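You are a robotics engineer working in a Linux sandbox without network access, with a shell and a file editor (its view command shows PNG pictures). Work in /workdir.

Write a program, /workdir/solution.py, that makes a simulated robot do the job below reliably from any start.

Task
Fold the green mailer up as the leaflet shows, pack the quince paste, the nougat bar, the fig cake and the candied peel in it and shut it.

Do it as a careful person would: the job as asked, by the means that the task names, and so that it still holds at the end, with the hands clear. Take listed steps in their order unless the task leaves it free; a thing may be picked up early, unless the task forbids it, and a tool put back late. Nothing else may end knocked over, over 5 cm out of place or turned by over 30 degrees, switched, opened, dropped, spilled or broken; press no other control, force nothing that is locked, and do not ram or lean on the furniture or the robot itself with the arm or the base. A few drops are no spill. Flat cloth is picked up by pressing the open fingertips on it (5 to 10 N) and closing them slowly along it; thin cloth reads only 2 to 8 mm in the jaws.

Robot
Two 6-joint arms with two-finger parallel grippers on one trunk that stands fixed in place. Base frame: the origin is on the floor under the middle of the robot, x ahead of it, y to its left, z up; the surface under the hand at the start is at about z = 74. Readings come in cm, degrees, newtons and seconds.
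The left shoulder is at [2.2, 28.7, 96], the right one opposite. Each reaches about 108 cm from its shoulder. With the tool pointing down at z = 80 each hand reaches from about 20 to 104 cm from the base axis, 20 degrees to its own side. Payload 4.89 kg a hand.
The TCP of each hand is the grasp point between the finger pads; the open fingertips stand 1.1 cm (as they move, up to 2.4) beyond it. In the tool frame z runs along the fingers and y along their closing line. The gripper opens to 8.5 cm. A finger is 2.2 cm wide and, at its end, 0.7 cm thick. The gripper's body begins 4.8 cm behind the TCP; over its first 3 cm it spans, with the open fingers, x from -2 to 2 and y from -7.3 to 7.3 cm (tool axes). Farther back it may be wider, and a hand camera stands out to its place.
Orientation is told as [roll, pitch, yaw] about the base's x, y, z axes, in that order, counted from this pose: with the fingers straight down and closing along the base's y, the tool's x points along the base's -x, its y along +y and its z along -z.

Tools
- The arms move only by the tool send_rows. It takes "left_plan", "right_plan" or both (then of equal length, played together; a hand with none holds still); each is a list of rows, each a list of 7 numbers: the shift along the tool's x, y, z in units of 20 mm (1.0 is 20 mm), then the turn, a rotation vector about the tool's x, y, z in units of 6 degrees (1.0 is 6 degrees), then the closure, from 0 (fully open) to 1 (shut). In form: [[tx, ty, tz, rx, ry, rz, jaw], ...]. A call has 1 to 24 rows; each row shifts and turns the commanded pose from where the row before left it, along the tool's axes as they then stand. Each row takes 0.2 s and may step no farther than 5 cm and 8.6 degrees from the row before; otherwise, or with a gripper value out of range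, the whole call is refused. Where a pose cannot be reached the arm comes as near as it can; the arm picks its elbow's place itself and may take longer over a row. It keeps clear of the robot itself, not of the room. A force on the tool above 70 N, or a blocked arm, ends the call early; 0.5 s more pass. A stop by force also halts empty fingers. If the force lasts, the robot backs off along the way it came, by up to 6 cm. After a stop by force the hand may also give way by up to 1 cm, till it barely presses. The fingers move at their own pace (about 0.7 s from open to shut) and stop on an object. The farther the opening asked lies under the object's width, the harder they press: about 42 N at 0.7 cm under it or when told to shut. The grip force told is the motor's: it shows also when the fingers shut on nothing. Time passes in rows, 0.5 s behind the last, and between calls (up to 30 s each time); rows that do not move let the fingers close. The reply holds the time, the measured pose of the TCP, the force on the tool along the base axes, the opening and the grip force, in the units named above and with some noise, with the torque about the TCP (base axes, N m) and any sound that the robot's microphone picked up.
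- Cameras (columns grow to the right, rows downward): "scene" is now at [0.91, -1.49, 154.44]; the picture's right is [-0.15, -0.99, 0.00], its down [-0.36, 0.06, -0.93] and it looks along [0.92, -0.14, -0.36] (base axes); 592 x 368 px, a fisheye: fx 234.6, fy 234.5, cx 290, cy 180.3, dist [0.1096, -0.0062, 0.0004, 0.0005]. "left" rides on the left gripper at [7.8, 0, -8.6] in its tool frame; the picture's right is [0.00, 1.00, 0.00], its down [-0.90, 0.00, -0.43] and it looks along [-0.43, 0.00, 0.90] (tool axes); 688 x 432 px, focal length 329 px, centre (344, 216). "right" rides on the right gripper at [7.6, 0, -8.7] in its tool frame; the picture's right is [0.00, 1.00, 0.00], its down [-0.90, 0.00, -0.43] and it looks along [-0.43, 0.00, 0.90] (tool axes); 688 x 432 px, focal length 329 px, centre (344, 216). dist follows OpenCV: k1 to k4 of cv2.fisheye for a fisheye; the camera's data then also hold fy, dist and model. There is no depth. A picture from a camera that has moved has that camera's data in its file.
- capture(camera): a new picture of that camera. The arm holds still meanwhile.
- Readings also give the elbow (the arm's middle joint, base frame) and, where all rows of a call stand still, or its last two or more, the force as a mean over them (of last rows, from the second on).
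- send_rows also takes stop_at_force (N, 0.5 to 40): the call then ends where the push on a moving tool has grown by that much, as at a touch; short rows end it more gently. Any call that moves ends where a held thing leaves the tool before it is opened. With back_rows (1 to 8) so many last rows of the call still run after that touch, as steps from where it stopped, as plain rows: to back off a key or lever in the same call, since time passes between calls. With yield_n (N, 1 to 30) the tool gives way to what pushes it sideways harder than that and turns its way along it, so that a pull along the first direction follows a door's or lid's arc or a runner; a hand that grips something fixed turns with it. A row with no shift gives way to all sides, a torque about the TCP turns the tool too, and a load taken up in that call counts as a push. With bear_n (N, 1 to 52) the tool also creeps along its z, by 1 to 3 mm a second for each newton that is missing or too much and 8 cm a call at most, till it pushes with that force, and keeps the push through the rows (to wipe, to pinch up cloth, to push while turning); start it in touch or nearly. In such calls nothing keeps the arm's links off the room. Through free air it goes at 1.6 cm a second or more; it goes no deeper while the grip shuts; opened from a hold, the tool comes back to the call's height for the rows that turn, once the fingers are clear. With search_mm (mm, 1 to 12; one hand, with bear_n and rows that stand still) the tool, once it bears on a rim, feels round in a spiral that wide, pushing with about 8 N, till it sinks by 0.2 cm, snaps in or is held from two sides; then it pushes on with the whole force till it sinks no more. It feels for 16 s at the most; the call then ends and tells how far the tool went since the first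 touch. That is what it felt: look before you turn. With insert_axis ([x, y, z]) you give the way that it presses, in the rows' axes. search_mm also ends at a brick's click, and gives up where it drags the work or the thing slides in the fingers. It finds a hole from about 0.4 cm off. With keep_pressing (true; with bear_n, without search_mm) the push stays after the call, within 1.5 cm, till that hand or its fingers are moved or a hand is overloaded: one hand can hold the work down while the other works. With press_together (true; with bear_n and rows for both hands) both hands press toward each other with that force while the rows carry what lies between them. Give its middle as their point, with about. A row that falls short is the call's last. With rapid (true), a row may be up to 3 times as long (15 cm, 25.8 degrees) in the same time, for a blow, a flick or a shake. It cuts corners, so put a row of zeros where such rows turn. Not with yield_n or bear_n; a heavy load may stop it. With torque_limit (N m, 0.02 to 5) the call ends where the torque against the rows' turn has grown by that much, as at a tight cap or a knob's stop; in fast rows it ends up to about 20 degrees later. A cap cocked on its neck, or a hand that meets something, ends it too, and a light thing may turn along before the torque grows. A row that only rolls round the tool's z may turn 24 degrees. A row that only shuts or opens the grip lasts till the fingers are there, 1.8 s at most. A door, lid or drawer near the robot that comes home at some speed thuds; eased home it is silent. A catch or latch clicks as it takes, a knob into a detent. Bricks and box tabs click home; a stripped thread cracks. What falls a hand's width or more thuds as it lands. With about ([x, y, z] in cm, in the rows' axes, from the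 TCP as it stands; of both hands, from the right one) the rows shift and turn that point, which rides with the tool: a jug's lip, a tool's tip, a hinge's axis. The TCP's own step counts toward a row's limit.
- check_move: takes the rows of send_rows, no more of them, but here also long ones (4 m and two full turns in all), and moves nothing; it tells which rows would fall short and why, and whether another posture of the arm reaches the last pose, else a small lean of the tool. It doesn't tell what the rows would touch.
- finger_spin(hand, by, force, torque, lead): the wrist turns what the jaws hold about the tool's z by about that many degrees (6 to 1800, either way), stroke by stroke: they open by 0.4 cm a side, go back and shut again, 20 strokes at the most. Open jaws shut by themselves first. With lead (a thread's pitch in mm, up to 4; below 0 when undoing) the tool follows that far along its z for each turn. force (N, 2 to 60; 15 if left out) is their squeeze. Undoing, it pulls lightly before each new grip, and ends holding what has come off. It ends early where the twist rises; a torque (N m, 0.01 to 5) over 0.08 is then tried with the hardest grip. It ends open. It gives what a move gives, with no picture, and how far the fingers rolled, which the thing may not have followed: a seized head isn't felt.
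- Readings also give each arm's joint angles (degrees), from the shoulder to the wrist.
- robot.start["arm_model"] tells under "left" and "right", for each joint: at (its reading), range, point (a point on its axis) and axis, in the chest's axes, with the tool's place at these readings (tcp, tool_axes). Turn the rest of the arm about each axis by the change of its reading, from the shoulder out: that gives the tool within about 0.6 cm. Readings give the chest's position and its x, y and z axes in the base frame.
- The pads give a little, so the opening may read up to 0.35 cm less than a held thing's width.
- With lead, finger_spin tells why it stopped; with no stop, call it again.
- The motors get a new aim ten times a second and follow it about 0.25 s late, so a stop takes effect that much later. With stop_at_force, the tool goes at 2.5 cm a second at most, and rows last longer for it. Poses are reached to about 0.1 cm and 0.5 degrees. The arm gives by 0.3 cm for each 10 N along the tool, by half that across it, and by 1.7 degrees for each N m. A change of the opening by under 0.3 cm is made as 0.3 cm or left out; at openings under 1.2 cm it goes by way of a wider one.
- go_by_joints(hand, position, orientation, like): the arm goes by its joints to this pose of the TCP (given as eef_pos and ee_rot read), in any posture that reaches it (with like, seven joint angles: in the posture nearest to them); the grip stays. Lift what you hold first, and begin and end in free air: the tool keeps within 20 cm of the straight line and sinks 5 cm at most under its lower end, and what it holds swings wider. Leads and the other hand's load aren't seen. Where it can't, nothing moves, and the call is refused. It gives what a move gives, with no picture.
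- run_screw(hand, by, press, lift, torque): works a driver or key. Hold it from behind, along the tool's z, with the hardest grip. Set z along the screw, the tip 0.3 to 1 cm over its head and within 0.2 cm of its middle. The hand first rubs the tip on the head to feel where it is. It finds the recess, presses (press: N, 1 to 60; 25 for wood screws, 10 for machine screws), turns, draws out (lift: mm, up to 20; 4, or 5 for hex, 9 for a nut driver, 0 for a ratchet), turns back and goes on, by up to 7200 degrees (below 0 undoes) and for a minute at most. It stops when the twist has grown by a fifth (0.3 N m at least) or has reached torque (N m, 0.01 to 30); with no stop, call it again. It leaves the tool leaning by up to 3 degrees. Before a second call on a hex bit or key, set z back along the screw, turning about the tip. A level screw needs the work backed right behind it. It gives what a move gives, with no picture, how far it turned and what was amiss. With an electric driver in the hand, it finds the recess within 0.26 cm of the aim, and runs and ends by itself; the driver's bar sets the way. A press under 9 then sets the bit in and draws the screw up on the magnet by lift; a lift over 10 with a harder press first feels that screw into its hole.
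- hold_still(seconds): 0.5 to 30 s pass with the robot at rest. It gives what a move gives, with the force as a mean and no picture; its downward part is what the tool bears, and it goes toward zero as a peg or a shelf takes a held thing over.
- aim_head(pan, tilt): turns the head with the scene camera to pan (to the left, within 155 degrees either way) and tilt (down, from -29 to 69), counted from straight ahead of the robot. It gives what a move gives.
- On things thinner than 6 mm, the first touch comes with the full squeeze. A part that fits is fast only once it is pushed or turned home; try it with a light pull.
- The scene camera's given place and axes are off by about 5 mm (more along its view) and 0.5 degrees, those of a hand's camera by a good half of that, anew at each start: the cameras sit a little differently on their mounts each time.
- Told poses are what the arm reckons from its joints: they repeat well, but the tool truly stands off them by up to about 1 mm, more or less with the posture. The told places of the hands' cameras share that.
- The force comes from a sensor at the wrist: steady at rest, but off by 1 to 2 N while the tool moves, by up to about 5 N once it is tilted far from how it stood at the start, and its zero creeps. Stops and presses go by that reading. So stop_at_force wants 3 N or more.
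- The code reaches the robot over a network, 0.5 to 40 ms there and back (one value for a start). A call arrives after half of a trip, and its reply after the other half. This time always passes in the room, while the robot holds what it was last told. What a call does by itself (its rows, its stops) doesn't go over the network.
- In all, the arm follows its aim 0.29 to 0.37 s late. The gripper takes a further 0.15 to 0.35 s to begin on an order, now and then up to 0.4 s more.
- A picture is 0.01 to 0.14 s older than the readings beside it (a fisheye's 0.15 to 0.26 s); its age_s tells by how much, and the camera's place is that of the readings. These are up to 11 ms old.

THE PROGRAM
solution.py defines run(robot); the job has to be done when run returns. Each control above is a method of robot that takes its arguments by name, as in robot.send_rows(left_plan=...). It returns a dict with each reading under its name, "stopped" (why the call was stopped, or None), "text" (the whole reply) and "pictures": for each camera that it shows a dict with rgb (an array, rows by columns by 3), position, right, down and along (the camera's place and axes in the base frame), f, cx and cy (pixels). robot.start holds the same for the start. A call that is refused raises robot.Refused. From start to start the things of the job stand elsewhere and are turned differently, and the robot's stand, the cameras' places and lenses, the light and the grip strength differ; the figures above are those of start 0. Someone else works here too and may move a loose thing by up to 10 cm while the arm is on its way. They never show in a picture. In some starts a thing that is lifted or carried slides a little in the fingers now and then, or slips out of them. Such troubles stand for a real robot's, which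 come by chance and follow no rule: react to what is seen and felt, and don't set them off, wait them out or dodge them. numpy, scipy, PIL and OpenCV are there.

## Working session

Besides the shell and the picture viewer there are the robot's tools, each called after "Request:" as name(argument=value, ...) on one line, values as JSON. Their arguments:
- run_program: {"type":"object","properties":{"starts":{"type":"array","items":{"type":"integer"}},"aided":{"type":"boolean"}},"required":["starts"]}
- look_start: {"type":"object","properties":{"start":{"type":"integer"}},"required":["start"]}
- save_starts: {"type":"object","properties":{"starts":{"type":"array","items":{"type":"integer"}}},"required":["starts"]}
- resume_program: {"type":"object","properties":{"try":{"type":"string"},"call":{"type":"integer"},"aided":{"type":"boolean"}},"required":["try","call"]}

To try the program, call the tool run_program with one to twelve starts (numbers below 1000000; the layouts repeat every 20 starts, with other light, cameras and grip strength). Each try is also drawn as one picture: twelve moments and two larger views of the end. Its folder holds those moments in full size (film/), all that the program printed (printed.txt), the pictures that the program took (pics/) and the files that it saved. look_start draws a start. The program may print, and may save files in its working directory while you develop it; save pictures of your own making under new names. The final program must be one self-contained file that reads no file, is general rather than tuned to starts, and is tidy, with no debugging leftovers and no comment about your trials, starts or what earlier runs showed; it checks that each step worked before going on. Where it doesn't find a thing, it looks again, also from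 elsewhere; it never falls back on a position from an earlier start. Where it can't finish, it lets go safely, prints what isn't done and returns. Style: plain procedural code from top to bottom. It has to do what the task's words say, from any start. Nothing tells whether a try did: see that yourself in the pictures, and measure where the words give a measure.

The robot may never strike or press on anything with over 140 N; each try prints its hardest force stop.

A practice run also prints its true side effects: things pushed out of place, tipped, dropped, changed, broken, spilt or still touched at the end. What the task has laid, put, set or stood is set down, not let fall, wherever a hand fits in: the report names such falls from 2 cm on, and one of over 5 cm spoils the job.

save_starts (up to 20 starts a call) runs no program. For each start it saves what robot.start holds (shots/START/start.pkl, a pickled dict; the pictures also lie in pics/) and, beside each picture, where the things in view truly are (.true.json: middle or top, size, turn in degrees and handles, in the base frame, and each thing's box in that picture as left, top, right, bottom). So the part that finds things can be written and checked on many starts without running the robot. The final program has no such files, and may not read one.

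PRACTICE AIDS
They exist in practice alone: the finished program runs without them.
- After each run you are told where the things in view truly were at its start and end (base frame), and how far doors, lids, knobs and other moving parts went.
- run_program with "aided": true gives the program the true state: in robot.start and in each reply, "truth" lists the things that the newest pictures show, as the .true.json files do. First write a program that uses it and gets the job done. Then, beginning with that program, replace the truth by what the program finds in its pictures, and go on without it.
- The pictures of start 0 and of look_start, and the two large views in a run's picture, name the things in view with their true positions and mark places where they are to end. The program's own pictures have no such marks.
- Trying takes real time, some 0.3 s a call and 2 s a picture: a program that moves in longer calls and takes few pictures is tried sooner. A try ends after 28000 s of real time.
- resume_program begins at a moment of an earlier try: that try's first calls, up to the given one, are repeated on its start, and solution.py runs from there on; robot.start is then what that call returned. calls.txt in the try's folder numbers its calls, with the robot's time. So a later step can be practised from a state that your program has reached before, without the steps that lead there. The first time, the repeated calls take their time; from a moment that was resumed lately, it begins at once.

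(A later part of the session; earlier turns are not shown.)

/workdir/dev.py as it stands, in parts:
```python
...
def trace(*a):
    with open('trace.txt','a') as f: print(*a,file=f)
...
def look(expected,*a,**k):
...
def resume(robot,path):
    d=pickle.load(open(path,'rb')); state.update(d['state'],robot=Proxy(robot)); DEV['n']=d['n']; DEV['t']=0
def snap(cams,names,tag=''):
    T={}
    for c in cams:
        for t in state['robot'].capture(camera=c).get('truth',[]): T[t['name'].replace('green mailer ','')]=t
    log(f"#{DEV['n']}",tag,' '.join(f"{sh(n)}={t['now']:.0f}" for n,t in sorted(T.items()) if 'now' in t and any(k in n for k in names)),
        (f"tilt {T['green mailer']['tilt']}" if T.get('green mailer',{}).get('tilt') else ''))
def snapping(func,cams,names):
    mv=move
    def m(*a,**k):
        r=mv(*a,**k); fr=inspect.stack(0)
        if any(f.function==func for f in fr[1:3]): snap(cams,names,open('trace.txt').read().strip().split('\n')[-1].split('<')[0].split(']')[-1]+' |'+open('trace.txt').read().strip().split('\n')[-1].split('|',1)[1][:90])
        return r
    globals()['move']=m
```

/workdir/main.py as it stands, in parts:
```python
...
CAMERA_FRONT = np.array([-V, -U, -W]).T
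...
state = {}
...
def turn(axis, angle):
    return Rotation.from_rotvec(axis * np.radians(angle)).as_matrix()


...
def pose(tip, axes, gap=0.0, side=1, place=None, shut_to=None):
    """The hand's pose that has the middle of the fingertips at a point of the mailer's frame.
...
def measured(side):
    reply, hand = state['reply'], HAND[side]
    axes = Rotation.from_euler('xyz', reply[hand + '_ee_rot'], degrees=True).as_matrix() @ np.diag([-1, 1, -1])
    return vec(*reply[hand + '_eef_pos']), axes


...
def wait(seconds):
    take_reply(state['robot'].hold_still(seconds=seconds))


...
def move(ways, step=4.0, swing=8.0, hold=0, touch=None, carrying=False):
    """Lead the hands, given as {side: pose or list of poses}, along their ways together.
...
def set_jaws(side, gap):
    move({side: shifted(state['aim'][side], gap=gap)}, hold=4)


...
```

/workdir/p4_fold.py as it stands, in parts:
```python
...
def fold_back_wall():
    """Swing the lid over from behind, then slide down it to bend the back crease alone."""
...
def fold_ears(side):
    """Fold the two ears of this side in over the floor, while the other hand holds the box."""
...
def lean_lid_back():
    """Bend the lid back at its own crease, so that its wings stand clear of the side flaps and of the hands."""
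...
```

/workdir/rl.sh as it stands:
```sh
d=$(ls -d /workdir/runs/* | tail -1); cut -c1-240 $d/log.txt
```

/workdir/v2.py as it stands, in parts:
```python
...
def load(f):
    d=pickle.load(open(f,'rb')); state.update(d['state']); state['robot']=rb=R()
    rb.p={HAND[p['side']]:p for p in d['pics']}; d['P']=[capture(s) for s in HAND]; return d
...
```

Request:
resume_program(try="060_start222", call=186, aided=true)

```text
start 222: the program ran to its end; ended at 408 s after 45 calls; force stops 0; side effects: gift box front is still touched; gift box left inner is still touched; picture: runs/064_start222/film.png
truly, at the start (base frame, cm): green mailer middle [66.0, -10.1, 74.1], turned -91.0 degrees; quince paste middle [71.8, 21.7, 74.9], turned 14.0 degrees; green mailer inside top [66.4, -10.1, 74.3], turned -91.0 degrees; nougat bar middle [87.4, 9.5, 74.8], turned -157.0 degrees; fig cake middle [55.8, -45.0, 74.9], turned -163.0 degrees; candied peel middle [66.6, -39.1, 74.8], turned -16.0 degrees; green mailer right front ear middle [57.4, -21.9, 74.1], turned to -0.0 degrees (shut 90.0, open 0.0); green mailer left inner wall middle [66.3, 9.1, 74.1], turned to 0.0 degrees (shut 90.0, open 0.0); green mailer right inner wall middle [65.7, -29.2, 74.1], turned to 0.0 degrees (shut 90.0, open 0.0); green mailer left wall top middle [66.3, 5.9, 74.1], turned to 0.0 degrees (shut 90.0, open 0.0); green mailer right wall top middle [65.8, -26.1, 74.1], turned to 0.0 degrees (shut 90.0, open 0.0); green mailer left front ear middle [57.8, 2.0, 74.1], turned to -0.0 degrees (shut 90.0, open 0.0); green mailer right outer wall middle [65.8, -22.8, 74.1], turned to -0.0 degrees (shut 90.0, open 0.0); green mailer left outer wall middle [66.2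, 2.7, 74.1], turned to -0.0 degrees (shut 90.0, open 0.0); green mailer front wall middle [57.5, -10.0, 74.1], turned to 0.0 degrees (shut 90.0, open 0.0); green mailer left back ear middle [74.6, 1.8, 74.1], turned to 0.0 degrees (shut 90.0, open 0.0)
truly, at the end (base frame, cm): green mailer middle [57.9, 0.3, 74.3], turned -90.0 degrees; green mailer inside top [58.3, 0.3, 74.5], turned -90.0 degrees; nougat bar middle [78.3, 37.9, 74.8], turned -157.0 degrees; fig cake middle [55.8, -45.0, 74.9], turned -163.0 degrees; green mailer left wall top middle [58.0, 9.9, 80.3], turned to 59.6 degrees (shut 90.0, open 0.0); green mailer left inner wall middle [58.0, 8.7, 77.8], turned to 102.9 degrees (shut 90.0, open 0.0); green mailer left outer wall middle [57.9, 10.2, 77.2], turned to 88.8 degrees (shut 90.0, open 0.0); green mailer front wall middle [52.2, 0.3, 77.4], turned to 87.8 degrees (shut 90.0, open 0.0); green mailer left front ear middle [54.7, 9.8, 77.3], turned to 89.4 degrees (shut 90.0, open 0.0); green mailer right front ear middle [54.8, -9.4, 77.3], turned to 85.4 degrees (shut 90.0, open 0.0); green mailer left lid wing middle [67.2, 11.2, 84.7], turned to 0.1 degrees (shut 90.0, open 0.0); green mailer right back ear middle [61.6, -9.5, 77.3], turned to 83.3 degrees (shut 90.0, open 0.0); green mailer back wall middle [64.0, 0.3, 77.0], turned to 82.6 degrees (shut 90.0, open 0.0); green mailer right outer wall middle [58.0, -12.5, 74.4], turned to 0.8 degrees (shut 90.0, open 0.0); green mailer lid middle [67.2, 0.3, 84.7], turned to -20.3 degrees (shut 90.0, open 0.0); green mailer right inner wall middle [58.0, -18.9, 74.5], turned to 0.3 degrees (shut 90.0, open 0.0)
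truly, parts that move: green mailer right front ear turns from 90 (shut) to 0 (open) degrees: -0 at the start, -0 to 85.5 on the way, 85.4 at the end; green mailer left inner wall turns from 90 (shut) to 0 (open) degrees: 0 at the start, 0 to 111.6 on the way, 102.9 at the end; green mailer right inner wall turns from 90 (shut) to 0 (open) degrees: 0 at the start, 0 to 0.3 on the way, 0.3 at the end; green mailer left wall top turns from 90 (shut) to 0 (open) degrees: 0 at the start, 0 to 75.3 on the way, 59.6 at the end; green mailer right wall top turns from 90 (shut) to 0 (open) degrees: 0 at the start, 0 to 1.1 on the way, 1.1 at the end; green mailer left front ear turns from 90 (shut) to 0 (open) degrees: -0 at the start, -0 to 89.7 on the way, 89.4 at the end; green mailer right outer wall turns from 90 (shut) to 0 (open) degrees: -0 at the start, -0 to 3.4 on the way, 0.8 at the end; green mailer left outer wall turns from 90 (shut) to 0 (open) degrees: -0 at the start, -0 to 90.2 on the way, 88.8 at the end
```

```bash
cd /workdir; sh rl.sh
```

```text
#170 a l -9.5 -0.1 3.0 F -6 2 -4 g1.12/5 |r 3.7 -5.7 3.0 F 7 -2 3 g0.31/18 BW=83 LIW=108 LOW=90 LWT=69 tilt 4
  !! #171  stopped in row 7 (left hand): the held thing left the tool; the commanded pose is now the measured one
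#175 b l -9.4 2.5 3.0 F 3 -1 1 g1.22/1 |r 3.6 -5.6 3.0 F -0 2 -1 g0.31/18 BW=83 LIW=109 LOW=90 LWT=67 tilt 3
#179 c l -9.5 2.5 3.0 F 0 0 0 g1.05/10 |r 3.7 -5.6 3.0 F 2 1 -1 g0.31/17 BW=83 LIW=112 LOW=90 LWT=68 tilt 2
#183 2.3 l -9.5 2.5 2.3 F 2 -0 2 g0.95/8 |r 3.7 -5.6 2.9 F 0 2 -3 g0.31/17 BW=82 LIW=112 LOW=90 LWT=68 tilt 1
#187 1.9 l -9.4 2.5 2.2 F 2 -1 6 g0.95/8 |r 3.7 -5.6 2.9 F 0 2 -3 g0.31/17 BW=82 LIW=112 LOW=90 LWT=68 tilt 1
#191 1.5 l -9.5 2.5 2.0 F 2 -1 10 g0.92/8 |r 3.7 -5.6 2.9 F 0 2 -3 g0.31/17 BW=82 LIW=111 LOW=90 LWT=69 tilt 1
#195 1.2 l -9.5 2.6 1.7 F 1 0 10 g0.92/9 |r 3.7 -5.6 2.9 F 0 2 -3 g0.31/17 BW=83 LIW=111 LOW=90 LWT=69 tilt 1
#199 0.9 l -9.4 2.6 1.4 F 2 -1 11 g0.92/8 |r 3.7 -5.6 2.9 F -0 2 -3 g0.31/17 BW=83 LIW=110 LOW=90 LWT=70 tilt 1
#203 0.6 l -9.4 2.5 1.2 F 2 1 10 g0.92/9 |r 3.7 -5.6 2.9 F -0 2 -4 g0.31/17 BW=83 LIW=110 LOW=90 LWT=70 tilt 1
#207 open l -9.5 2.5 1.3 F 2 0 1 g2.01/0 |r 3.7 -5.7 3.0 F 1 0 -2 g0.27/18 BW=83 LIW=109 LOW=90 LWT=70 tilt 1
#211 up l -9.4 2.5 4.0 F 5 1 -0 g2.04/1 |r 3.6 -5.7 3.0 F -2 0 -0 g0.31/17 BW=83 LIW=103 LOW=89 LWT=60 tilt 2
```

```bash
cd /workdir; sed -i "s/{t\['now'\]:.0f}\" for n,t in sorted/{t['now']:.1f}\" for n,t in sorted/" dev.py; cat > solution.py <<'E'
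exec(compile(open('/workdir/dev.py').read(),'dev.py','exec'))
def run(robot):
    resume(robot,'/workdir/runs/060_start222/s0166_fold_side.pkl')
    side=-1
    state['reply']=robot.start
    state['aim']={-1:(*measured(-1),1.3),1:(*measured(1),0)}
    N=['left outer','left wall','left inner','back wall']
    def S(t): snap(['right','scene','left'],N,t+' '+open('trace.txt').read().strip().split('\n')[-1].split('|',1)[1][:90])
    def palm(w,gap,pitch=5,v=0,u=9.48): return pose((u,v,w),turn(U,pitch)@CAMERA_FRONT,gap,side)
    c=state['clicks']
    move({side:palm(4.6,1.3)},step=0.5,hold=1); S('b')
    move({side:palm(4.6,0)},hold=4); S('c')
    for w in (4,3.4,2.8,2.2,1.6,1,0.4):
        t=move({side:palm(w,0)},step=0.2,hold=2,touch=36); S(str(w))
        if t or state['clicks']>c: break
    set_jaws(side,2); S('open')
    for k in range(3): wait(1); S('wait')
E

```

```text
(no output)
```

Request:
resume_program(try="060_start222", call=186, aided=true)

```text
start 222: the program ran to its end; ended at 412 s after 53 calls; force stops 0; side effects: gift box front is still touched; picture: runs/065_start222/film.png
truly, at the start (base frame, cm): green mailer middle [66.0, -10.1, 74.1], turned -91.0 degrees; quince paste middle [71.8, 21.7, 74.9], turned 14.0 degrees; green mailer inside top [66.4, -10.1, 74.3], turned -91.0 degrees; nougat bar middle [87.4, 9.5, 74.8], turned -157.0 degrees; fig cake middle [55.8, -45.0, 74.9], turned -163.0 degrees; candied peel middle [66.6, -39.1, 74.8], turned -16.0 degrees; green mailer right front ear middle [57.4, -21.9, 74.1], turned to -0.0 degrees (shut 90.0, open 0.0); green mailer left inner wall middle [66.3, 9.1, 74.1], turned to 0.0 degrees (shut 90.0, open 0.0); green mailer right inner wall middle [65.7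, -29.2, 74.1], turned to 0.0 degrees (shut 90.0, open 0.0); green mailer left wall top middle [66.3, 5.9, 74.1], turned to 0.0 degrees (shut 90.0, open 0.0); green mailer right wall top middle [65.8, -26.1, 74.1], turned to 0.0 degrees (shut 90.0, open 0.0); green mailer left front ear middle [57.8, 2.0, 74.1], turned to -0.0 degrees (shut 90.0, open 0.0); green mailer right outer wall middle [65.8, -22.8, 74.1], turned to -0.0 degrees (shut 90.0, open 0.0); green mailer left outer wall middle [66.2, 2.7, 74.1], turned to -0.0 degrees (shut 90.0, open 0.0); green mailer front wall middle [57.5, -10.0, 74.1], turned to 0.0 degrees (shut 90.0, open 0.0); green mailer left back ear middle [74.6, 1.8, 74.1], turned to 0.0 degrees (shut 90.0, open 0.0)
truly, at the end (base frame, cm): green mailer middle [57.9, 0.2, 74.4], turned -90.0 degrees; quince paste middle [66.1, 38.5, 74.9], turned 14.0 degrees; green mailer inside top [58.3, 0.2, 74.6], turned -90.0 degrees; fig cake middle [55.8, -45.0, 74.9], turned -163.0 degrees; green mailer left inner wall middle [57.9, 9.4, 77.4], turned to 105.2 degrees (shut 90.0, open 0.0); green mailer left outer wall middle [57.9, 10.1, 77.2], turned to 89.7 degrees (shut 90.0, open 0.0); green mailer left wall top middle [58.0, 9.8, 80.2], turned to 73.8 degrees (shut 90.0, open 0.0); green mailer left front ear middle [54.7, 9.7, 77.2], turned to 89.5 degrees (shut 90.0, open 0.0); green mailer left back ear middle [61.4, 9.7, 77.2], turned to 89.5 degrees (shut 90.0, open 0.0); green mailer front wall middle [52.2, 0.2, 77.4], turned to 88.3 degrees (shut 90.0, open 0.0); green mailer right front ear middle [54.7, -9.5, 77.5], turned to 85.5 degrees (shut 90.0, open 0.0); green mailer right back ear middle [61.5, -9.5, 77.5], turned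 to 83.4 degrees (shut 90.0, open 0.0); green mailer right outer wall middle [57.9, -12.6, 74.6], turned to 0.9 degrees (shut 90.0, open 0.0); green mailer back wall middle [63.9, 0.2, 77.2], turned to 83.1 degrees (shut 90.0, open 0.0); green mailer lid middle [67.0, 0.3, 84.8], turned to -20.5 degrees (shut 90.0, open 0.0); green mailer right inner wall middle [57.9, -19.0, 74.9], turned to 0.3 degrees (shut 90.0, open 0.0)
truly, parts that move: green mailer right front ear turns from 90 (shut) to 0 (open) degrees: -0 at the start, -0 to 85.5 on the way, 85.5 at the end; green mailer left inner wall turns from 90 (shut) to 0 (open) degrees: 0 at the start, 0 to 111.1 on the way, 105.2 at the end; green mailer right inner wall turns from 90 (shut) to 0 (open) degrees: 0 at the start, 0 to 0.3 on the way, 0.3 at the end; green mailer left wall top turns from 90 (shut) to 0 (open) degrees: 0 at the start, 0 to 75.7 on the way, 73.8 at the end; green mailer right wall top turns from 90 (shut) to 0 (open) degrees: 0 at the start, 0 to 0 on the way, 0 at the end; green mailer left front ear turns from 90 (shut) to 0 (open) degrees: -0 at the start, -0 to 90 on the way, 89.5 at the end; green mailer right outer wall turns from 90 (shut) to 0 (open) degrees: -0 at the start, -0 to 4.3 on the way, 0.9 at the end; green mailer left outer wall turns from 90 (shut) to 0 (open) degrees: -0 at the start, -0 to 90.4 on the way, 89.7 at the end
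```

```bash
cd /workdir; sh rl.sh
```

```text
  !! #167  stopped in row 6 (left hand): the held thing left the tool; the commanded pose is now the measured one
#171 b l -9.4 -0.0 4.7 F 1 1 1 g1.39/1 |r 3.6 -5.7 3.0 F -2 -1 -0 g0.27/18 BW=82.7 LIW=105.3 LOW=89.3 LWT=64.9 tilt 4
#175 c l -9.5 0.0 4.5 F -1 1 0 g0.99/22 |r 3.7 -5.7 3.0 F 2 -1 1 g0.27/18 BW=82.7 LIW=111.1 LOW=90.0 LWT=68.2 tilt 3
#179 4 l -9.5 0.0 3.9 F -3 1 1 g0.95/20 |r 3.7 -5.7 2.9 F 3 -0 -2 g0.27/17 BW=82.7 LIW=110.0 LOW=90.0 LWT=70.1 tilt 2
#183 3.4 l -9.5 0.0 3.4 F -3 2 2 g0.92/21 |r 3.7 -5.7 2.9 F 3 -0 -3 g0.31/17 BW=82.7 LIW=109.0 LOW=90.4 LWT=71.1 
#187 2.8 l -9.5 0.1 3.2 F -2 0 11 g0.92/20 |r 3.6 -5.7 2.8 F 2 0 -4 g0.27/16 BW=82.8 LIW=108.6 LOW=90.4 LWT=71.5 tilt 1
#191 2.2 l -9.5 0.1 3.2 F -6 -2 23 g0.92/21 |r 3.6 -5.7 2.8 F 3 0 -5 g0.27/17 BW=82.8 LIW=108.1 LOW=90.4 LWT=72.0 tilt 1
#195 1.6 l -9.4 0.2 2.7 F -6 -2 25 g0.92/20 |r 3.7 -5.7 2.8 F 3 1 -5 g0.31/17 BW=82.8 LIW=107.3 LOW=90.4 LWT=72.8 tilt 1
#199 1 l -9.4 0.2 2.1 F -3 -1 24 g0.92/20 |r 3.7 -5.7 2.9 F 2 1 -4 g0.31/18 BW=83.0 LIW=106.0 LOW=90.4 LWT=74.2 tilt 1
#203 0.4 l -9.4 0.2 1.5 F -3 -1 25 g0.92/20 |r 3.6 -5.7 2.9 F 2 1 -4 g0.31/17 BW=83.0 LIW=104.6 LOW=90.4 LWT=75.7 tilt 1
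#207 open l -9.5 0.2 1.6 F -0 0 1 g2.04/0 |r 3.6 -5.7 3.0 F -0 -0 -1 g0.27/17 BW=83.1 LIW=105.2 LOW=89.7 LWT=73.8 tilt 2
#211 wait l -9.5 0.2 1.6 F -0 0 1 g2.04/0 |r 3.6 -5.7 3.0 F -0 -0 -1 g0.27/18 BW=83.1 LIW=105.2 LOW=89.7 LWT=73.8 tilt 2
#215 wait l -9.5 0.2 1.6 F -0 0 1 g2.04/0 |r 3.6 -5.7 3.0 F 0 0 -1 g0.27/17 BW=83.1 LIW=105.2 LOW=89.7 LWT=73.8 tilt 2
#219 wait l -9.5 0.2 1.6 F -0 0 1 g2.04/0 |r 3.6 -5.7 3.0 F -0 -0 -1 g0.27/17 BW=83.1 LIW=105.2 LOW=89.7 LWT=73.8 tilt 2
```

```bash
cd /workdir; cat >> solution.py <<'E'
    move({side:palm(4,2)},step=0.5); S('up')
    move({side:palm(8,2)},step=1.5); S('up')
    for u in (9.4,8.9):
        move({side: [palm(h,0,u=u) for h in (8.5, 7)]}, step=1.5, hold=3); S('over')
        for w in (6.3,5.9,5.5,5.1):
            move({side: palm(w,0,u=u)}, step=0.3, hold=2); S(str(w))
        move({side: palm(8,0,u=u)}, step=1.5); S('off')
E
sed -i 's/for k in range(3): wait(1); S(.wait.)/pass/; s/; S(str(w))$/; w>5 and S(str(w))/' solution.py
```

```text
(no output)
```

Request:
resume_program(try="060_start222", call=186, aided=true)

```text
start 222: the program ran to its end; ended at 429 s after 76 calls; force stops 0; side effects: gift box front is still touched; picture: runs/066_start222/film.png
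truly, at the start (base frame, cm): green mailer middle [66.0, -10.1, 74.1], turned -91.0 degrees; quince paste middle [71.8, 21.7, 74.9], turned 14.0 degrees; green mailer inside top [66.4, -10.1, 74.3], turned -91.0 degrees; nougat bar middle [87.4, 9.5, 74.8], turned -157.0 degrees; fig cake middle [55.8, -45.0, 74.9], turned -163.0 degrees; candied peel middle [66.6, -39.1, 74.8], turned -16.0 degrees; green mailer right front ear middle [57.4, -21.9, 74.1], turned to -0.0 degrees (shut 90.0, open 0.0); green mailer left inner wall middle [66.3, 9.1, 74.1], turned to 0.0 degrees (shut 90.0, open 0.0); green mailer right inner wall middle [65.7, -29.2, 74.1], turned to 0.0 degrees (shut 90.0, open 0.0); green mailer left wall top middle [66.3, 5.9, 74.1], turned to 0.0 degrees (shut 90.0, open 0.0); green mailer right wall top middle [65.8, -26.1, 74.1], turned to 0.0 degrees (shut 90.0, open 0.0); green mailer left front ear middle [57.8, 2.0, 74.1], turned to -0.0 degrees (shut 90.0, open 0.0); green mailer right outer wall middle [65.8, -22.8, 74.1], turned to -0.0 degrees (shut 90.0, open 0.0); green mailer left outer wall middle [66.2, 2.7, 74.1], turned to -0.0 degrees (shut 90.0, open 0.0); green mailer front wall middle [57.5, -10.0, 74.1], turned to 0.0 degrees (shut 90.0, open 0.0); green mailer left back ear middle [74.6, 1.8, 74.1], turned to 0.0 degrees (shut 90.0, open 0.0)
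truly, at the end (base frame, cm): green mailer middle [57.9, 0.2, 74.4], turned -90.0 degrees; quince paste middle [66.1, 38.5, 74.9], turned 14.0 degrees; green mailer inside top [58.3, 0.2, 74.6], turned -90.0 degrees; nougat bar middle [78.3, 37.9, 74.8], turned -157.0 degrees; fig cake middle [55.8, -45.0, 74.9], turned -163.0 degrees; green mailer left wall top middle [57.9, 9.8, 80.0], turned to 90.4 degrees (shut 90.0, open 0.0); green mailer front wall middle [52.2, 0.2, 77.4], turned to 89.3 degrees (shut 90.0, open 0.0); green mailer right front ear middle [54.7, -9.5, 77.5], turned to 85.5 degrees (shut 90.0, open 0.0); green mailer left inner wall middle [57.9, 9.4, 77.2], turned to 88.9 degrees (shut 90.0, open 0.0); green mailer left outer wall middle [57.9, 10.1, 77.1], turned to 89.5 degrees (shut 90.0, open 0.0); green mailer left front ear middle [54.7, 9.7, 77.0], turned to 89.5 degrees (shut 90.0, open 0.0); green mailer left back ear middle [61.1, 9.7, 77.0], turned to 89.5 degrees (shut 90.0, open 0.0); green mailer left lid wing middle [65.9, 11.3, 85.1], turned to 0.0 degrees (shut 90.0, open 0.0); green mailer right back ear middle [61.2, -9.5, 77.5], turned to 83.4 degrees (shut 90.0, open 0.0); green mailer right outer wall middle [57.9, -12.6, 74.8], turned to 0.8 degrees (shut 90.0, open 0.0); green mailer lid middle [65.9, 0.5, 85.2], turned to -20.5 degrees (shut 90.0, open 0.0)
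truly, parts that move: green mailer right front ear turns from 90 (shut) to 0 (open) degrees: -0 at the start, -0 to 85.5 on the way, 85.5 at the end; green mailer left inner wall turns from 90 (shut) to 0 (open) degrees: 0 at the start, 0 to 111.1 on the way, 88.9 at the end; green mailer right inner wall turns from 90 (shut) to 0 (open) degrees: 0 at the start, 0 to 0.3 on the way, 0.3 at the end; green mailer left wall top turns from 90 (shut) to 0 (open) degrees: 0 at the start, 0 to 91.4 on the way, 90.4 at the end; green mailer right wall top turns from 90 (shut) to 0 (open) degrees: 0 at the start, 0 to 0 on the way, 0 at the end; green mailer left front ear turns from 90 (shut) to 0 (open) degrees: -0 at the start, -0 to 90 on the way, 89.5 at the end; green mailer right outer wall turns from 90 (shut) to 0 (open) degrees: -0 at the start, -0 to 4.3 on the way, 0.8 at the end; green mailer left outer wall turns from 90 (shut) to 0 (open) degrees: -0 at the start, -0 to 90.4 on the way, 89.5 at the end
```

```bash
cd /workdir; sh rl.sh
```

```text
  !! #167  stopped in row 6 (left hand): the held thing left the tool; the commanded pose is now the measured one
#171 b l -9.4 -0.0 4.7 F 1 0 1 g1.39/1 |r 3.6 -5.7 3.0 F -2 -1 -1 g0.27/18 BW=82.7 LIW=105.3 LOW=89.3 LWT=64.9 tilt 4
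#175 c l -9.5 0.0 4.5 F -1 1 0 g0.99/22 |r 3.7 -5.7 3.0 F 2 -1 1 g0.27/18 BW=82.7 LIW=111.1 LOW=90.0 LWT=68.2 tilt 3
#186 open l -9.5 0.2 1.6 F 0 0 0 g2.04/0 |r 3.6 -5.7 3.0 F 0 0 -0 g0.27/17 BW=83.0 LIW=105.7 LOW=89.7 LWT=73.3 tilt 2
#190 up l -9.4 -0.1 4.0 F 0 0 -0 g2.04/0 |r 3.6 -5.7 3.0 F 0 0 -0 g0.27/18 BW=83.0 LIW=105.7 LOW=89.7 LWT=73.3 tilt 2
#194 up l -9.4 -0.1 8.0 F -0 -0 -0 g2.04/0 |r 3.6 -5.7 3.0 F 0 0 -1 g0.27/17 BW=83.0 LIW=105.7 LOW=89.7 LWT=73.3 tilt 2
#198 over l -9.4 -0.0 7.0 F 1 0 0 g0.00/16 |r 3.6 -5.7 3.0 F 0 0 -0 g0.27/17 BW=83.0 LIW=105.7 LOW=89.7 LWT=73.3 tilt 2
#202 6.3 l -9.4 -0.1 6.4 F 0 -0 3 g0.00/12 |r 3.6 -5.7 3.0 F -0 0 -1 g0.27/17 BW=83.0 LIW=105.7 LOW=89.8 LWT=73.4 tilt 1
#206 5.9 l -9.3 -0.1 6.3 F -0 -2 8 g0.00/12 |r 3.6 -5.7 2.9 F -1 1 -4 g0.27/17 BW=83.1 LIW=102.3 LOW=89.8 LWT=76.9 tilt 1
  !! #207  heard: click, click
#210 5.5 l -9.3 -0.1 6.2 F 0 -6 16 g0.00/12 |r 3.6 -5.7 2.9 F -1 2 -4 g0.27/17 heard: click, click BW=87.6 LIW=99.0 LOW=90.4 LWT=80.2 tilt 2
#214 5.1 l -9.3 -0.0 6.1 F 1 -6 23 g0.00/12 |r 3.6 -5.7 2.9 F -1 2 -4 g0.27/17 BW=87.9 LIW=89.0 LOW=90.2 LWT=91.4 tilt 2
#218 off l -9.4 -0.1 8.0 F 0 0 -1 g0.00/16 |r 3.6 -5.7 3.0 F 1 0 -1 g0.27/17 LIW=88.9 LOW=89.5 LWT=90.4 tilt 1
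#222 over l -8.9 -0.0 7.0 F 0 0 0 g0.00/15 |r 3.6 -5.7 3.0 F 0 0 -1 g0.27/17 LIW=88.9 LOW=89.5 LWT=90.4 tilt 1
#226 6.3 l -8.8 -0.1 6.3 F 1 0 -0 g0.00/16 |r 3.6 -5.7 3.0 F 0 0 -1 g0.27/17 BW=88.0 LIW=88.9 LOW=89.5 LWT=90.4 tilt 1
#230 5.9 l -8.8 0.1 6.0 F 3 -0 2 g0.00/15 |r 3.5 -5.7 2.9 F -2 1 -2 g0.27/17 BW=88.0 LIW=88.9 LOW=89.5 LWT=90.4 tilt 1
#234 5.5 l -8.8 0.1 5.8 F 4 -1 6 g0.00/16 |r 3.5 -5.7 2.9 F -3 1 -2 g0.31/17 BW=88.0 LIW=88.9 LOW=89.5 LWT=90.4 tilt 2
#238 5.1 l -8.7 0.0 5.5 F 7 -1 10 g0.00/15 |r 3.4 -5.7 2.9 F -4 1 -2 g0.31/17 BW=88.0 LIW=88.9 LOW=89.5 LWT=90.4 tilt 2
#242 off l -9.0 0.0 8.0 F 0 0 -0 g0.00/16 |r 3.6 -5.7 3.0 F -0 0 -1 g0.27/17 BW=88.0 LIW=88.9 LOW=89.5 LWT=90.4 tilt 2
```

```bash
cd /workdir; cp solution.py e2.py; cat > solution.py <<'E'
exec(compile(open('/workdir/dev.py').read(),'dev.py','exec'))
def run(robot):
    resume(robot,'/workdir/runs/060_start222/s0166_fold_side.pkl')
    side=-1
    state['reply']=robot.start
    state['aim']={-1:(*measured(-1),2),1:(*measured(1),0)}
    N=['left outer','left wall','left inner','back wall']
    def S(t): snap(['right','scene','left'],N,t+' '+open('trace.txt').read().strip().split('\n')[-1].split('|',1)[1][:90])
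    def palm(w,gap,pitch=5,v=0,u=9.48): return pose((u,v,w),turn(U,pitch)@CAMERA_FRONT,gap,side)
    wait(0.5); S('start')
    move({side:palm(3,2,u=8.98)},step=0.5); S('up')
    move({side:palm(8,2,u=8.98)},step=1.5); S('up')
    for u in (9.4,):
        move({side: [palm(h,0,u=u) for h in (8.5, 7)]}, step=1.5, hold=3); S('over')
        for w in (6.3,5.9,5.5,5.1):
            move({side: palm(w,0,u=u)}, step=0.3, hold=2); S(str(w))
        move({side: palm(8,0,u=u)}, step=1.5); S('off')
E

```

```text
(no output)
```

Request:
resume_program(try="060_start222", call=197, aided=true)

```text
start 222: the program ran to its end; ended at 435 s after 37 calls; force stops 0; side effects: gift box front is still touched; picture: runs/067_start222/film.png
truly, at the start (base frame, cm): green mailer middle [66.0, -10.1, 74.1], turned -91.0 degrees; quince paste middle [71.8, 21.7, 74.9], turned 14.0 degrees; green mailer inside top [66.4, -10.1, 74.3], turned -91.0 degrees; nougat bar middle [87.4, 9.5, 74.8], turned -157.0 degrees; fig cake middle [55.8, -45.0, 74.9], turned -163.0 degrees; candied peel middle [66.6, -39.1, 74.8], turned -16.0 degrees; green mailer right front ear middle [57.4, -21.9, 74.1], turned to -0.0 degrees (shut 90.0, open 0.0); green mailer left inner wall middle [66.3, 9.1, 74.1], turned to 0.0 degrees (shut 90.0, open 0.0); green mailer right inner wall middle [65.7, -29.2, 74.1], turned to 0.0 degrees (shut 90.0, open 0.0); green mailer left wall top middle [66.3, 5.9, 74.1], turned to 0.0 degrees (shut 90.0, open 0.0); green mailer right wall top middle [65.8, -26.1, 74.1], turned to 0.0 degrees (shut 90.0, open 0.0); green mailer left front ear middle [57.8, 2.0, 74.1], turned to -0.0 degrees (shut 90.0, open 0.0); green mailer right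 outer wall middle [65.8, -22.8, 74.1], turned to -0.0 degrees (shut 90.0, open 0.0); green mailer left outer wall middle [66.2, 2.7, 74.1], turned to -0.0 degrees (shut 90.0, open 0.0); green mailer front wall middle [57.5, -10.0, 74.1], turned to 0.0 degrees (shut 90.0, open 0.0); green mailer left back ear middle [74.6, 1.8, 74.1], turned to 0.0 degrees (shut 90.0, open 0.0)
truly, at the end (base frame, cm): green mailer middle [57.9, 0.3, 74.4], turned -90.0 degrees; quince paste middle [66.1, 38.5, 74.9], turned 14.0 degrees; green mailer inside top [58.3, 0.3, 74.5], turned -90.0 degrees; nougat bar middle [78.3, 37.9, 74.8], turned -157.0 degrees; fig cake middle [55.8, -45.0, 74.9], turned -163.0 degrees; green mailer left inner wall middle [58.1, 11.1, 80.6], turned to 63.6 degrees (shut 90.0, open 0.0); green mailer front wall middle [52.3, 0.4, 77.4], turned to 88.3 degrees (shut 90.0, open 0.0); green mailer right front ear middle [54.8, -9.3, 77.4], turned to 85.5 degrees (shut 90.0, open 0.0); green mailer left wall top middle [58.0, 13.8, 79.2], turned to 42.7 degrees (shut 90.0, open 0.0); green mailer left front ear middle [54.8, 10.0, 77.2], turned to 87.5 degrees (shut 90.0, open 0.0); green mailer left back ear middle [61.6, 10.0, 77.3], turned to 86.1 degrees (shut 90.0, open 0.0); green mailer left outer wall middle [58.0, 12.0, 76.6], turned to 52.0 degrees (shut 90.0, open 0.0); green mailer left lid wing middle [67.3, 11.3, 84.7], turned to 0.0 degrees (shut 90.0, open 0.0); green mailer right back ear middle [61.6, -9.4, 77.5], turned to 83.4 degrees (shut 90.0, open 0.0); green mailer right outer wall middle [58.0, -12.4, 74.5], turned to 0.9 degrees (shut 90.0, open 0.0); green mailer back wall middle [64.1, 0.4, 77.1], turned to 82.0 degrees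 (shut 90.0, open 0.0)
truly, parts that move: green mailer right front ear turns from 90 (shut) to 0 (open) degrees: -0 at the start, -0 to 85.5 on the way, 85.5 at the end; green mailer left inner wall turns from 90 (shut) to 0 (open) degrees: 0 at the start, 0 to 115.9 on the way, 63.6 at the end; green mailer right inner wall turns from 90 (shut) to 0 (open) degrees: 0 at the start, 0 to 0.7 on the way, 0.7 at the end; green mailer left wall top turns from 90 (shut) to 0 (open) degrees: 0 at the start, 0 to 76.7 on the way, 42.7 at the end; green mailer right wall top turns from 90 (shut) to 0 (open) degrees: 0 at the start, 0 to 0 on the way, 0 at the end; green mailer left front ear turns from 90 (shut) to 0 (open) degrees: -0 at the start, -0 to 90 on the way, 87.5 at the end; green mailer right outer wall turns from 90 (shut) to 0 (open) degrees: -0 at the start, -0 to 5.9 on the way, 0.9 at the end; green mailer left outer wall turns from 90 (shut) to 0 (open) degrees: -0 at the start, -0 to 90.4 on the way, 52 at the end
```

```bash
cd /workdir; sh rl.sh
```

```text
#170 start l -9.6 0.1 1.0 F 2 -0 0 g2.07/1 |r 3.5 -5.7 2.8 F -0 1 -1 g0.27/18 BW=82.5 LIW=106.7 LOW=89.5 LWT=65.7 tilt 1
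#174 up l -9.1 -0.1 2.0 F -5 2 -2 g1.90/3 |r 3.6 -5.7 2.9 F 4 -1 1 g0.31/17 BW=82.5 LIW=106.5 LOW=89.4 LWT=61.4 tilt 2
  !! #175  stopped in row 4 (left hand): the held thing left the tool; the commanded pose is now the measured one
#179 up l -9.0 -0.1 7.9 F -1 -0 -1 g2.11/1 |r 3.4 -5.6 3.1 F 0 1 4 g0.27/17 BW=80.3 LIW=68.6 LOW=86.6 LWT=41.9 tilt 6
#183 over l -9.4 -0.0 6.9 F -1 1 2 g0.00/17 |r 3.5 -5.7 2.8 F 2 -1 -2 g0.27/17 BW=80.2 LIW=68.6 LOW=90.4 LWT=43.3 tilt 1
#187 6.3 l -9.4 -0.1 6.6 F -2 -2 8 g0.00/16 |r 3.5 -5.6 2.8 F 2 -0 -4 g0.27/16 BW=80.5 LIW=68.6 LOW=90.4 LWT=49.7 tilt 1
#191 5.9 l -9.4 -0.1 6.4 F -1 -2 12 g0.00/17 |r 3.5 -5.6 2.8 F 1 1 -3 g0.27/17 BW=80.9 LIW=68.5 LOW=90.4 LWT=63.4 tilt 1
#195 5.5 l -9.4 -0.1 6.3 F -1 -4 19 g0.00/17 |r 3.5 -5.6 2.8 F 0 1 -4 g0.27/17 BW=81.3 LIW=68.4 LOW=90.4 LWT=70.6 tilt 1
#199 5.1 l -9.3 -0.1 6.2 F -0 -5 26 g0.00/17 |r 3.4 -5.6 2.8 F -0 1 -3 g0.27/17 BW=81.9 LIW=65.3 LOW=90.4 LWT=76.7 tilt 1
#203 off l -9.4 -0.1 7.9 F 0 -0 -1 g0.00/17 |r 3.4 -5.6 2.9 F -0 0 -0 g0.27/17 BW=82.0 LIW=63.6 LOW=52.0 LWT=42.7 tilt 1
```

```bash
cd /workdir; cat > solution.py <<'E'
exec(compile(open('/workdir/dev.py').read(),'dev.py','exec'))
def run(robot):
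    resume(robot,'/workdir/runs/060_start222/s0111_lean_lid_back.pkl')
    N=['back wall','back ear']
    snap(['right','scene','left'],N,'start')
    lean_lid_back(); snap(['right','scene','left'],N,'leant')
    look({'lid':-20}); snap(['right','scene','left'],N,'looked')
    snapping('fold_ears',['right','scene','left'],N)
    fold_ears(1)
    fold_ears(-1)
E

```

```text
(no output)
```

Request:
resume_program(try="060_start222", call=111, aided=true)

```text
start 222: the program ran to its end; ended at 338 s after 114 calls; force stops 0; side effects: none; picture: runs/068_start222/film.png
truly, at the start (base frame, cm): green mailer middle [66.0, -10.1, 74.1], turned -91.0 degrees; quince paste middle [71.8, 21.7, 74.9], turned 14.0 degrees; green mailer inside top [66.4, -10.1, 74.3], turned -91.0 degrees; nougat bar middle [87.4, 9.5, 74.8], turned -157.0 degrees; fig cake middle [55.8, -45.0, 74.9], turned -163.0 degrees; candied peel middle [66.6, -39.1, 74.8], turned -16.0 degrees; green mailer right front ear middle [57.4, -21.9, 74.1], turned to -0.0 degrees (shut 90.0, open 0.0); green mailer left inner wall middle [66.3, 9.1, 74.1], turned to 0.0 degrees (shut 90.0, open 0.0); green mailer right inner wall middle [65.7, -29.2, 74.1], turned to 0.0 degrees (shut 90.0, open 0.0); green mailer left wall top middle [66.3, 5.9, 74.1], turned to 0.0 degrees (shut 90.0, open 0.0); green mailer right wall top middle [65.8, -26.1, 74.1], turned to 0.0 degrees (shut 90.0, open 0.0); green mailer left front ear middle [57.8, 2.0, 74.1], turned to -0.0 degrees (shut 90.0, open 0.0); green mailer right outer wall middle [65.8, -22.8, 74.1], turned to -0.0 degrees (shut 90.0, open 0.0); green mailer left outer wall middle [66.2, 2.7, 74.1], turned to -0.0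 degrees (shut 90.0, open 0.0); green mailer front wall middle [57.5, -10.0, 74.1], turned to 0.0 degrees (shut 90.0, open 0.0); green mailer left back ear middle [74.6, 1.8, 74.1], turned to 0.0 degrees (shut 90.0, open 0.0)
truly, at the end (base frame, cm): green mailer middle [58.1, 0.3, 74.1], turned -90.0 degrees; quince paste middle [66.1, 38.5, 74.9], turned 14.0 degrees; green mailer inside top [58.5, 0.3, 74.3], turned -90.0 degrees; nougat bar middle [78.3, 37.9, 74.8], turned -157.0 degrees; fig cake middle [55.8, -45.0, 74.9], turned -163.0 degrees; candied peel middle [66.6, -39.1, 74.8], turned -16.0 degrees; green mailer right front ear middle [54.7, -9.4, 77.2], turned to 86.0 degrees (shut 90.0, open 0.0); green mailer right back ear middle [61.8, -9.4, 77.3], turned to 83.7 degrees (shut 90.0, open 0.0); green mailer front wall middle [52.1, 0.3, 77.0], turned to 84.2 degrees (shut 90.0, open 0.0); green mailer right lid wing middle [67.4, -10.5, 84.8], turned to 0.0 degrees (shut 90.0, open 0.0); green mailer right outer wall middle [58.1, -12.5, 74.2], turned to 0.0 degrees (shut 90.0, open 0.0); green mailer lid middle [67.3, 0.3, 84.7], turned to -20.1 degrees (shut 90.0, open 0.0); green mailer right wall top middle [58.2, -15.7, 74.2], turned to 0.2 degrees (shut 90.0, open 0.0); green mailer right inner wall middle [58.2, -18.9, 74.2], turned to -0.0 degrees (shut 90.0, open 0.0); green mailer back wall middle [64.2, 0.3, 77.0], turned to 81.0 degrees (shut 90.0, open 0.0); green mailer tuck flap middle [71.2, 0.4, 91.7], turned to -0.4 degrees (shut 90.0, open 0.0)
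truly, parts that move: green mailer right front ear turns from 90 (shut) to 0 (open) degrees: -0 at the start, -17.3 to 146.8 on the way, 86 at the end; green mailer left inner wall turns from 90 (shut) to 0 (open) degrees: 0 at the start, 0 to 0.8 on the way, 0.5 at the end; green mailer right inner wall turns from 90 (shut) to 0 (open) degrees: 0 at the start, 0 to 0 on the way, -0 at the end; green mailer left wall top turns from 90 (shut) to 0 (open) degrees: 0 at the start, -0.7 to 0 on the way, -0.6 at the end; green mailer right wall top turns from 90 (shut) to 0 (open) degrees: 0 at the start, 0 to 0.3 on the way, 0.2 at the end; green mailer left front ear turns from 90 (shut) to 0 (open) degrees: -0 at the start, -17.3 to 150 on the way, 88 at the end; green mailer right outer wall turns from 90 (shut) to 0 (open) degrees: -0 at the start, -0 to 0.1 on the way, 0 at the end; green mailer left outer wall turns from 90 (shut) to 0 (open) degrees: -0 at the start, -0 to 0.3 on the way, 0.1 at the end
```

```bash
cd /workdir; sh rl.sh | cut -c1-170
```

```text
#114 start LBE=-25.1 RBE=-25.1 
#129 leant LBE=-25.0 
#134 [246] look place 58.1 0.1 -89.7 err 0.03 -0.09 0.3 ag 0.97 clicks 0 FW=82/84 BW=88/88 lid=-21/-20 RFE=-8/-6 LFE=-5/-6 RBE=-28/-25 LBE=-25/-25 LIW=-3/0
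#137 looked LBE=-25.0 RBE=-25.1 
#141  grip_front:735 |l -5.3 -5.7 7.1 F 1 -1 -1 g4.05/0 |r 16.0 -1.1 27.1 F -0 -0 -1 g8.47/0 BW=86.0 LBE=-25.0 
#145  grip_front:736 |l -3.6 -5.7 3.0 F 0 -1 -1 g4.05/0 |r 16.0 -1.1 27.1 F -0 0 -0 g8.47/0 BW=86.0 LBE=-25.0 
#150  fold_ears:761 |l -3.6 -5.7 2.8 F 1 -1 -0 g0.27/17 |r 13.1 -11.1 3.0 F -0 1 1 g0.00/18 |l -3.6 -5.7 2.8 F 1 -1 -0 g0.27/17 |r 13.1 -11.1 3.0 F -0 1 1 g0.00/18 BW=83.
#154  fold_ears:762 |l -3.6 -5.7 2.8 F -0 -2 0 g0.27/17 |r 7.0 -2.8 1.6 F 1 1 1 g0.00/18 |l -3.6 -5.7 2.8 F -0 -2 0 g0.27/17 |r 7.0 -2.8 1.6 F 1 1 1 g0.00/18 BW=82.6 LBE=
#159  fold_ears:765 |l -3.6 -5.7 2.8 F 0 -1 0 g0.27/17 |r 18.9 -3.1 4.0 F -1 1 0 g0.00/17 |l -3.6 -5.7 2.8 F 0 -1 0 g0.27/17 |r 18.9 -3.1 4.0 F -1 1 0 g0.00/17 BW=82.3 RB
#163  fold_ears:761 |l -3.6 -5.7 2.8 F 0 -1 -1 g0.27/17 |r 13.3 11.0 2.6 F -0 1 -0 g0.00/17 |l -3.6 -5.7 2.8 F 0 -1 -1 g0.27/17 |r 13.3 11.0 2.6 F -0 1 -0 g0.00/17 BW=81.
#167  fold_ears:762 |l -3.6 -5.7 2.8 F -0 -0 -1 g0.31/17 |r 6.8 2.8 1.5 F 0 -0 1 g0.00/18 |l -3.6 -5.7 2.8 F -0 -0 -1 g0.31/17 |r 6.8 2.8 1.5 F 0 -0 1 g0.00/18 BW=85.6 RB
#172  fold_ears:765 |l -3.6 -5.7 2.8 F 0 -1 -1 g0.27/17 |r 19.0 3.0 4.1 F -0 1 0 g0.00/18 |l -3.6 -5.7 2.8 F 0 -1 -1 g0.27/17 |r 19.0 3.0 4.1 F -0 1 0 g0.00/18 BW=81.2 RB
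#176  fold_ears:767 |l -3.6 -5.7 2.8 F 0 -1 -1 g0.27/17 |r 25.0 -3.0 19.1 F -1 1 -1 g0.00/18 |l -3.6 -5.7 2.8 F 0 -1 -1 g0.27/17 |r 25.0 -3.0 19.1 F -1 1 -1 g0.00/18 BW=8
#181  let_go:745 |l -8.2 -5.7 14.0 F 1 -1 -1 g3.40/0 |r 25.0 -3.0 19.1 F -0 1 -1 g0.00/18 BW=81.0 LBE=-25.0 
#185  grip_front:735 |l -8.1 -5.7 14.0 F 0 -1 -1 g3.40/0 |r 5.3 -5.7 7.1 F 0 1 0 g4.01/0 BW=81.0 RBE=83.8 
#189  grip_front:736 |l -8.1 -5.7 14.0 F 0 -1 -0 g3.40/0 |r 3.6 -5.7 2.9 F -0 1 0 g4.01/0 BW=81.0 RBE=83.8 
#194  fold_ears:761 |l -13.0 -11.0 3.1 F 0 -3 -1 g0.00/18 |r 3.5 -5.7 2.8 F -0 0 0 g0.27/18 |l -13.0 -11.0 3.1 F 0 -3 -1 g0.00/18 |r 3.5 -5.7 2.8 F -0 0 0 g0.27/18 BW=80.
#198  fold_ears:762 |l -6.8 -2.7 1.6 F 0 -2 -1 g0.00/18 |r 3.5 -5.7 2.7 F 0 -0 0 g0.27/17 |l -6.8 -2.7 1.6 F 0 -2 -1 g0.00/18 |r 3.5 -5.7 2.7 F 0 -0 0 g0.27/17 BW=80.3 LB
#203  fold_ears:765 |l -19.0 -3.1 4.0 F 1 -2 -1 g0.00/18 |r 3.5 -5.7 2.7 F 0 0 -0 g0.27/18 |l -19.0 -3.1 4.0 F 1 -2 -1 g0.00/18 |r 3.5 -5.7 2.7 F 0 0 -0 g0.27/18 BW=80.3 
#207  fold_ears:761 |l -13.3 11.0 2.6 F 0 -3 -1 g0.00/18 |r 3.5 -5.7 2.7 F -1 0 0 g0.27/17 |l -13.3 11.0 2.6 F 0 -3 -1 g0.00/18 |r 3.5 -5.7 2.7 F -1 0 0 g0.27/17 BW=80.2 
#211  fold_ears:762 |l -6.8 2.7 1.6 F 0 -4 -1 g0.00/18 |r 3.5 -5.7 2.7 F -1 1 0 g0.31/17 |l -6.8 2.7 1.6 F 0 -4 -1 g0.00/18 |r 3.5 -5.7 2.7 F -1 1 0 g0.31/17 BW=85.3 LBE=
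#216  fold_ears:765 |l -19.0 3.0 4.0 F 1 -3 -1 g0.00/18 |r 3.5 -5.7 2.7 F 0 1 -1 g0.27/17 |l -19.0 3.0 4.0 F 1 -3 -1 g0.00/18 |r 3.5 -5.7 2.7 F 0 1 -1 g0.27/17 BW=81.1 LB
#220  fold_ears:767 |l -25.0 -3.0 19.1 F 0 -0 -1 g0.00/18 |r 3.5 -5.7 2.7 F -0 0 -0 g0.27/17 |l -25.0 -3.0 19.1 F 0 -0 -1 g0.00/18 |r 3.5 -5.7 2.7 F -0 0 -0 g0.27/17 BW=8
#225  let_go:745 |l -25.0 -3.0 19.1 F 0 -1 -1 g0.00/18 |r 8.0 -5.7 13.9 F -1 1 -1 g3.40/0 BW=81.0 RBE=83.7 
```

```bash
cd /workdir; cat > t5.py <<'E'
import glob,pickle,re,sys
for pre in sys.argv[1:]:
  for d in sorted(glob.glob(f'runs/{pre}*')):
    fs=sorted(glob.glob(d+'/s*_fold_side.pkl'))
    if not fs: continue
    o=d[5:]
    T=open(d+'/trace.txt').read().split('\n')
    for f in fs:
        p=pickle.load(open(f,'rb')); F=p['state']['folds']; n=p['n']
        tb=p['truth'].get('back wall',{})
        slides=0; c=''
        for l in T:
            m=re.match(r'#(\d+)',l)
            if m and n<int(m.group(1))<n+48:
                if 'let_go' in l: break
                if 'set_jaws' in l and 'roll_side' in l: slides+=1
                if 'click' in l: c+=f' c@{slides}:'+re.search(r'roll_side_wall:(\d+)',l).group(1) if 'roll_side' in l else ' c?'
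                g=re.search(r'g0\.[23]\d/(\d+)',l)
                if g and 'grip_front' in l: grip=g.group(1)
        o+=f" | BW {F['back wall']:.0f}/{tb.get('now',0):.0f}({n-tb.get('n',0)}) FW {F['front wall']:.0f} lid {F['lid']:.0f} g{grip}{c}"
    print(o)
E
python3 t5.py 060 059 058 057
```

```text
060_start220 | BW 85/-0(113) FW 84 lid -21 g25 c@0:822 | BW 88/-0(149) FW 90 lid -18 g25 c@0:822
060_start222 | BW 83/-0(120) FW 84 lid -20 g17 | BW 84/-0(167) FW 85 lid -21 g17 | BW 84/-0(210) FW 84 lid -22 g17
060_start224 | BW 83/-0(113) FW 86 lid -19 g34 c@0:822 | BW 87/-0(150) FW 90 lid -17 g34 c@0:822
060_start227 | BW 85/-0(113) FW 85 lid -19 g15 c@0:822 | BW 87/-0(148) FW 90 lid -18 g16 c@0:822
060_start228 | BW 82/-0(121) FW 84 lid -19 g20 c@3:830 | BW 87/-0(165) FW 89 lid -17 g20 c@0:822
060_start231 | BW 82/0(119) FW 87 lid -22 g37 c@0:822 | BW 87/0(155) FW 91 lid -20 g37 c@0:822
060_start233 | BW 85/-0(115) FW 86 lid -22 g23 c@0:822 | BW 89/-0(151) FW 91 lid -21 g24 c@0:822
060_start234 | BW 83/-0(113) FW 85 lid -21 g28 c@2:822 | BW 88/-0(156) FW 91 lid -18 g28 c@0:822
060_start236 | BW 82/-0(118) FW 85 lid -20 g36 c@1:822 | BW 87/-0(159) FW 89 lid -18 g36 c@0:822
060_start237 | BW 83/-0(139) FW 85 lid -22 g22 c@0:822 | BW 87/-0(174) FW 91 lid -19 g22 c@0:822
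060_start238 | BW 85/0(119) FW 86 lid -20 g33 c@0:822 | BW 88/0(154) FW 90 lid -18 g33 c@0:822
060_start239 | BW 84/0(119) FW 85 lid -22 g17 c@0:822 | BW 89/0(155) FW 91 lid -20 g18 c@0:822
059_start202 | BW 83/0(178) FW 84 lid -19 g38 c@0:822 | BW 88/0(214) FW 90 lid -17 g39 c@0:822
057_start201 | BW 84/-0(129) FW 85 lid -20 g23 c@0:806 | BW 88/-0(165) FW 90 lid -18 g23 c@0:806
057_start202 | BW 83/-0(120) FW 84 lid -19 g39 | BW 85/-0(159) FW 84 lid -21 g39 | BW 85/-0(192) FW 84 lid -20 g39
057_start203 | BW 83/-0(114) FW 85 lid -18 g33 c@0:806 | BW 87/-0(150) FW 90 lid -16 g33 c@0:806
057_start205 | BW 83/-0(114) FW 85 lid -22 g38 c@0:806 | BW 87/-0(149) FW 90 lid -19 g39 c@0:806
057_start206 | BW 86/-0(147) FW 86 lid -20 g29 c@1:809 | BW 88/-0(183) FW 90 lid -19 g29 c@0:806
057_start209 | BW 83/-0(113) FW 86 lid -20 g18 c@0:806 | BW 87/-0(149) FW 91 lid -18 g18 c@0:806
057_start210 | BW 84/-0(113) FW 86 lid -21 g27 c@0:806 | BW 88/-0(150) FW 91 lid -20 g27 c@0:806
057_start212 | BW 84/-0(113) FW 84 lid -19 g37 c@0:806 | BW 87/-0(148) FW 89 lid -17 g37 c@0:806
057_start214 | BW 83/-0(113) FW 87 lid -21 g19 c@0:806 | BW 88/-0(148) FW 91 lid -19 g19 c@0:806
057_start215 | BW 85/-0(129) FW 85 lid -20 g40 c@1:812 | BW 88/-0(165) FW 89 lid -19 g39 c@0:804
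```

```bash
cd /workdir; cat > solution.py <<'E'
exec(compile(open('/workdir/dev.py').read(),'dev.py','exec'))
def run(robot):
    resume(robot,'/workdir/runs/060_start222/s0085_fold_back_wall.pkl')
    N=['back wall','back ear','mailer lid','lid']
    snapping('fold_back_wall',['right','scene','left'],N)
    fold_back_wall()
    for k in range(3):
        look({'floor': 0,'back wall':92, 'left back ear': -25, 'right back ear': -25}); wait(15)
E
sed -i "s/+' |'+open('trace.txt').read().strip().split('\\\\n')\[-1\].split('|',1)\[1\]\[:90\])/[:24]+' |'+open('trace.txt').read().strip().split('\\\\n')[-1].split('|',1)[1][:80])/" dev.py; tail -6 dev.py
```

```text
    mv=move
    def m(*a,**k):
        r=mv(*a,**k); fr=inspect.stack(0)
        if any(f.function==func for f in fr[1:3]): snap(cams,names,open('trace.txt').read().strip().split('\n')[-1].split('<')[0].split(']')[-1][:24]+' |'+open('trace.txt').read().strip().split('\n')[-1].split('|',1)[1][:80])
        return r
    globals()['move']=m
```

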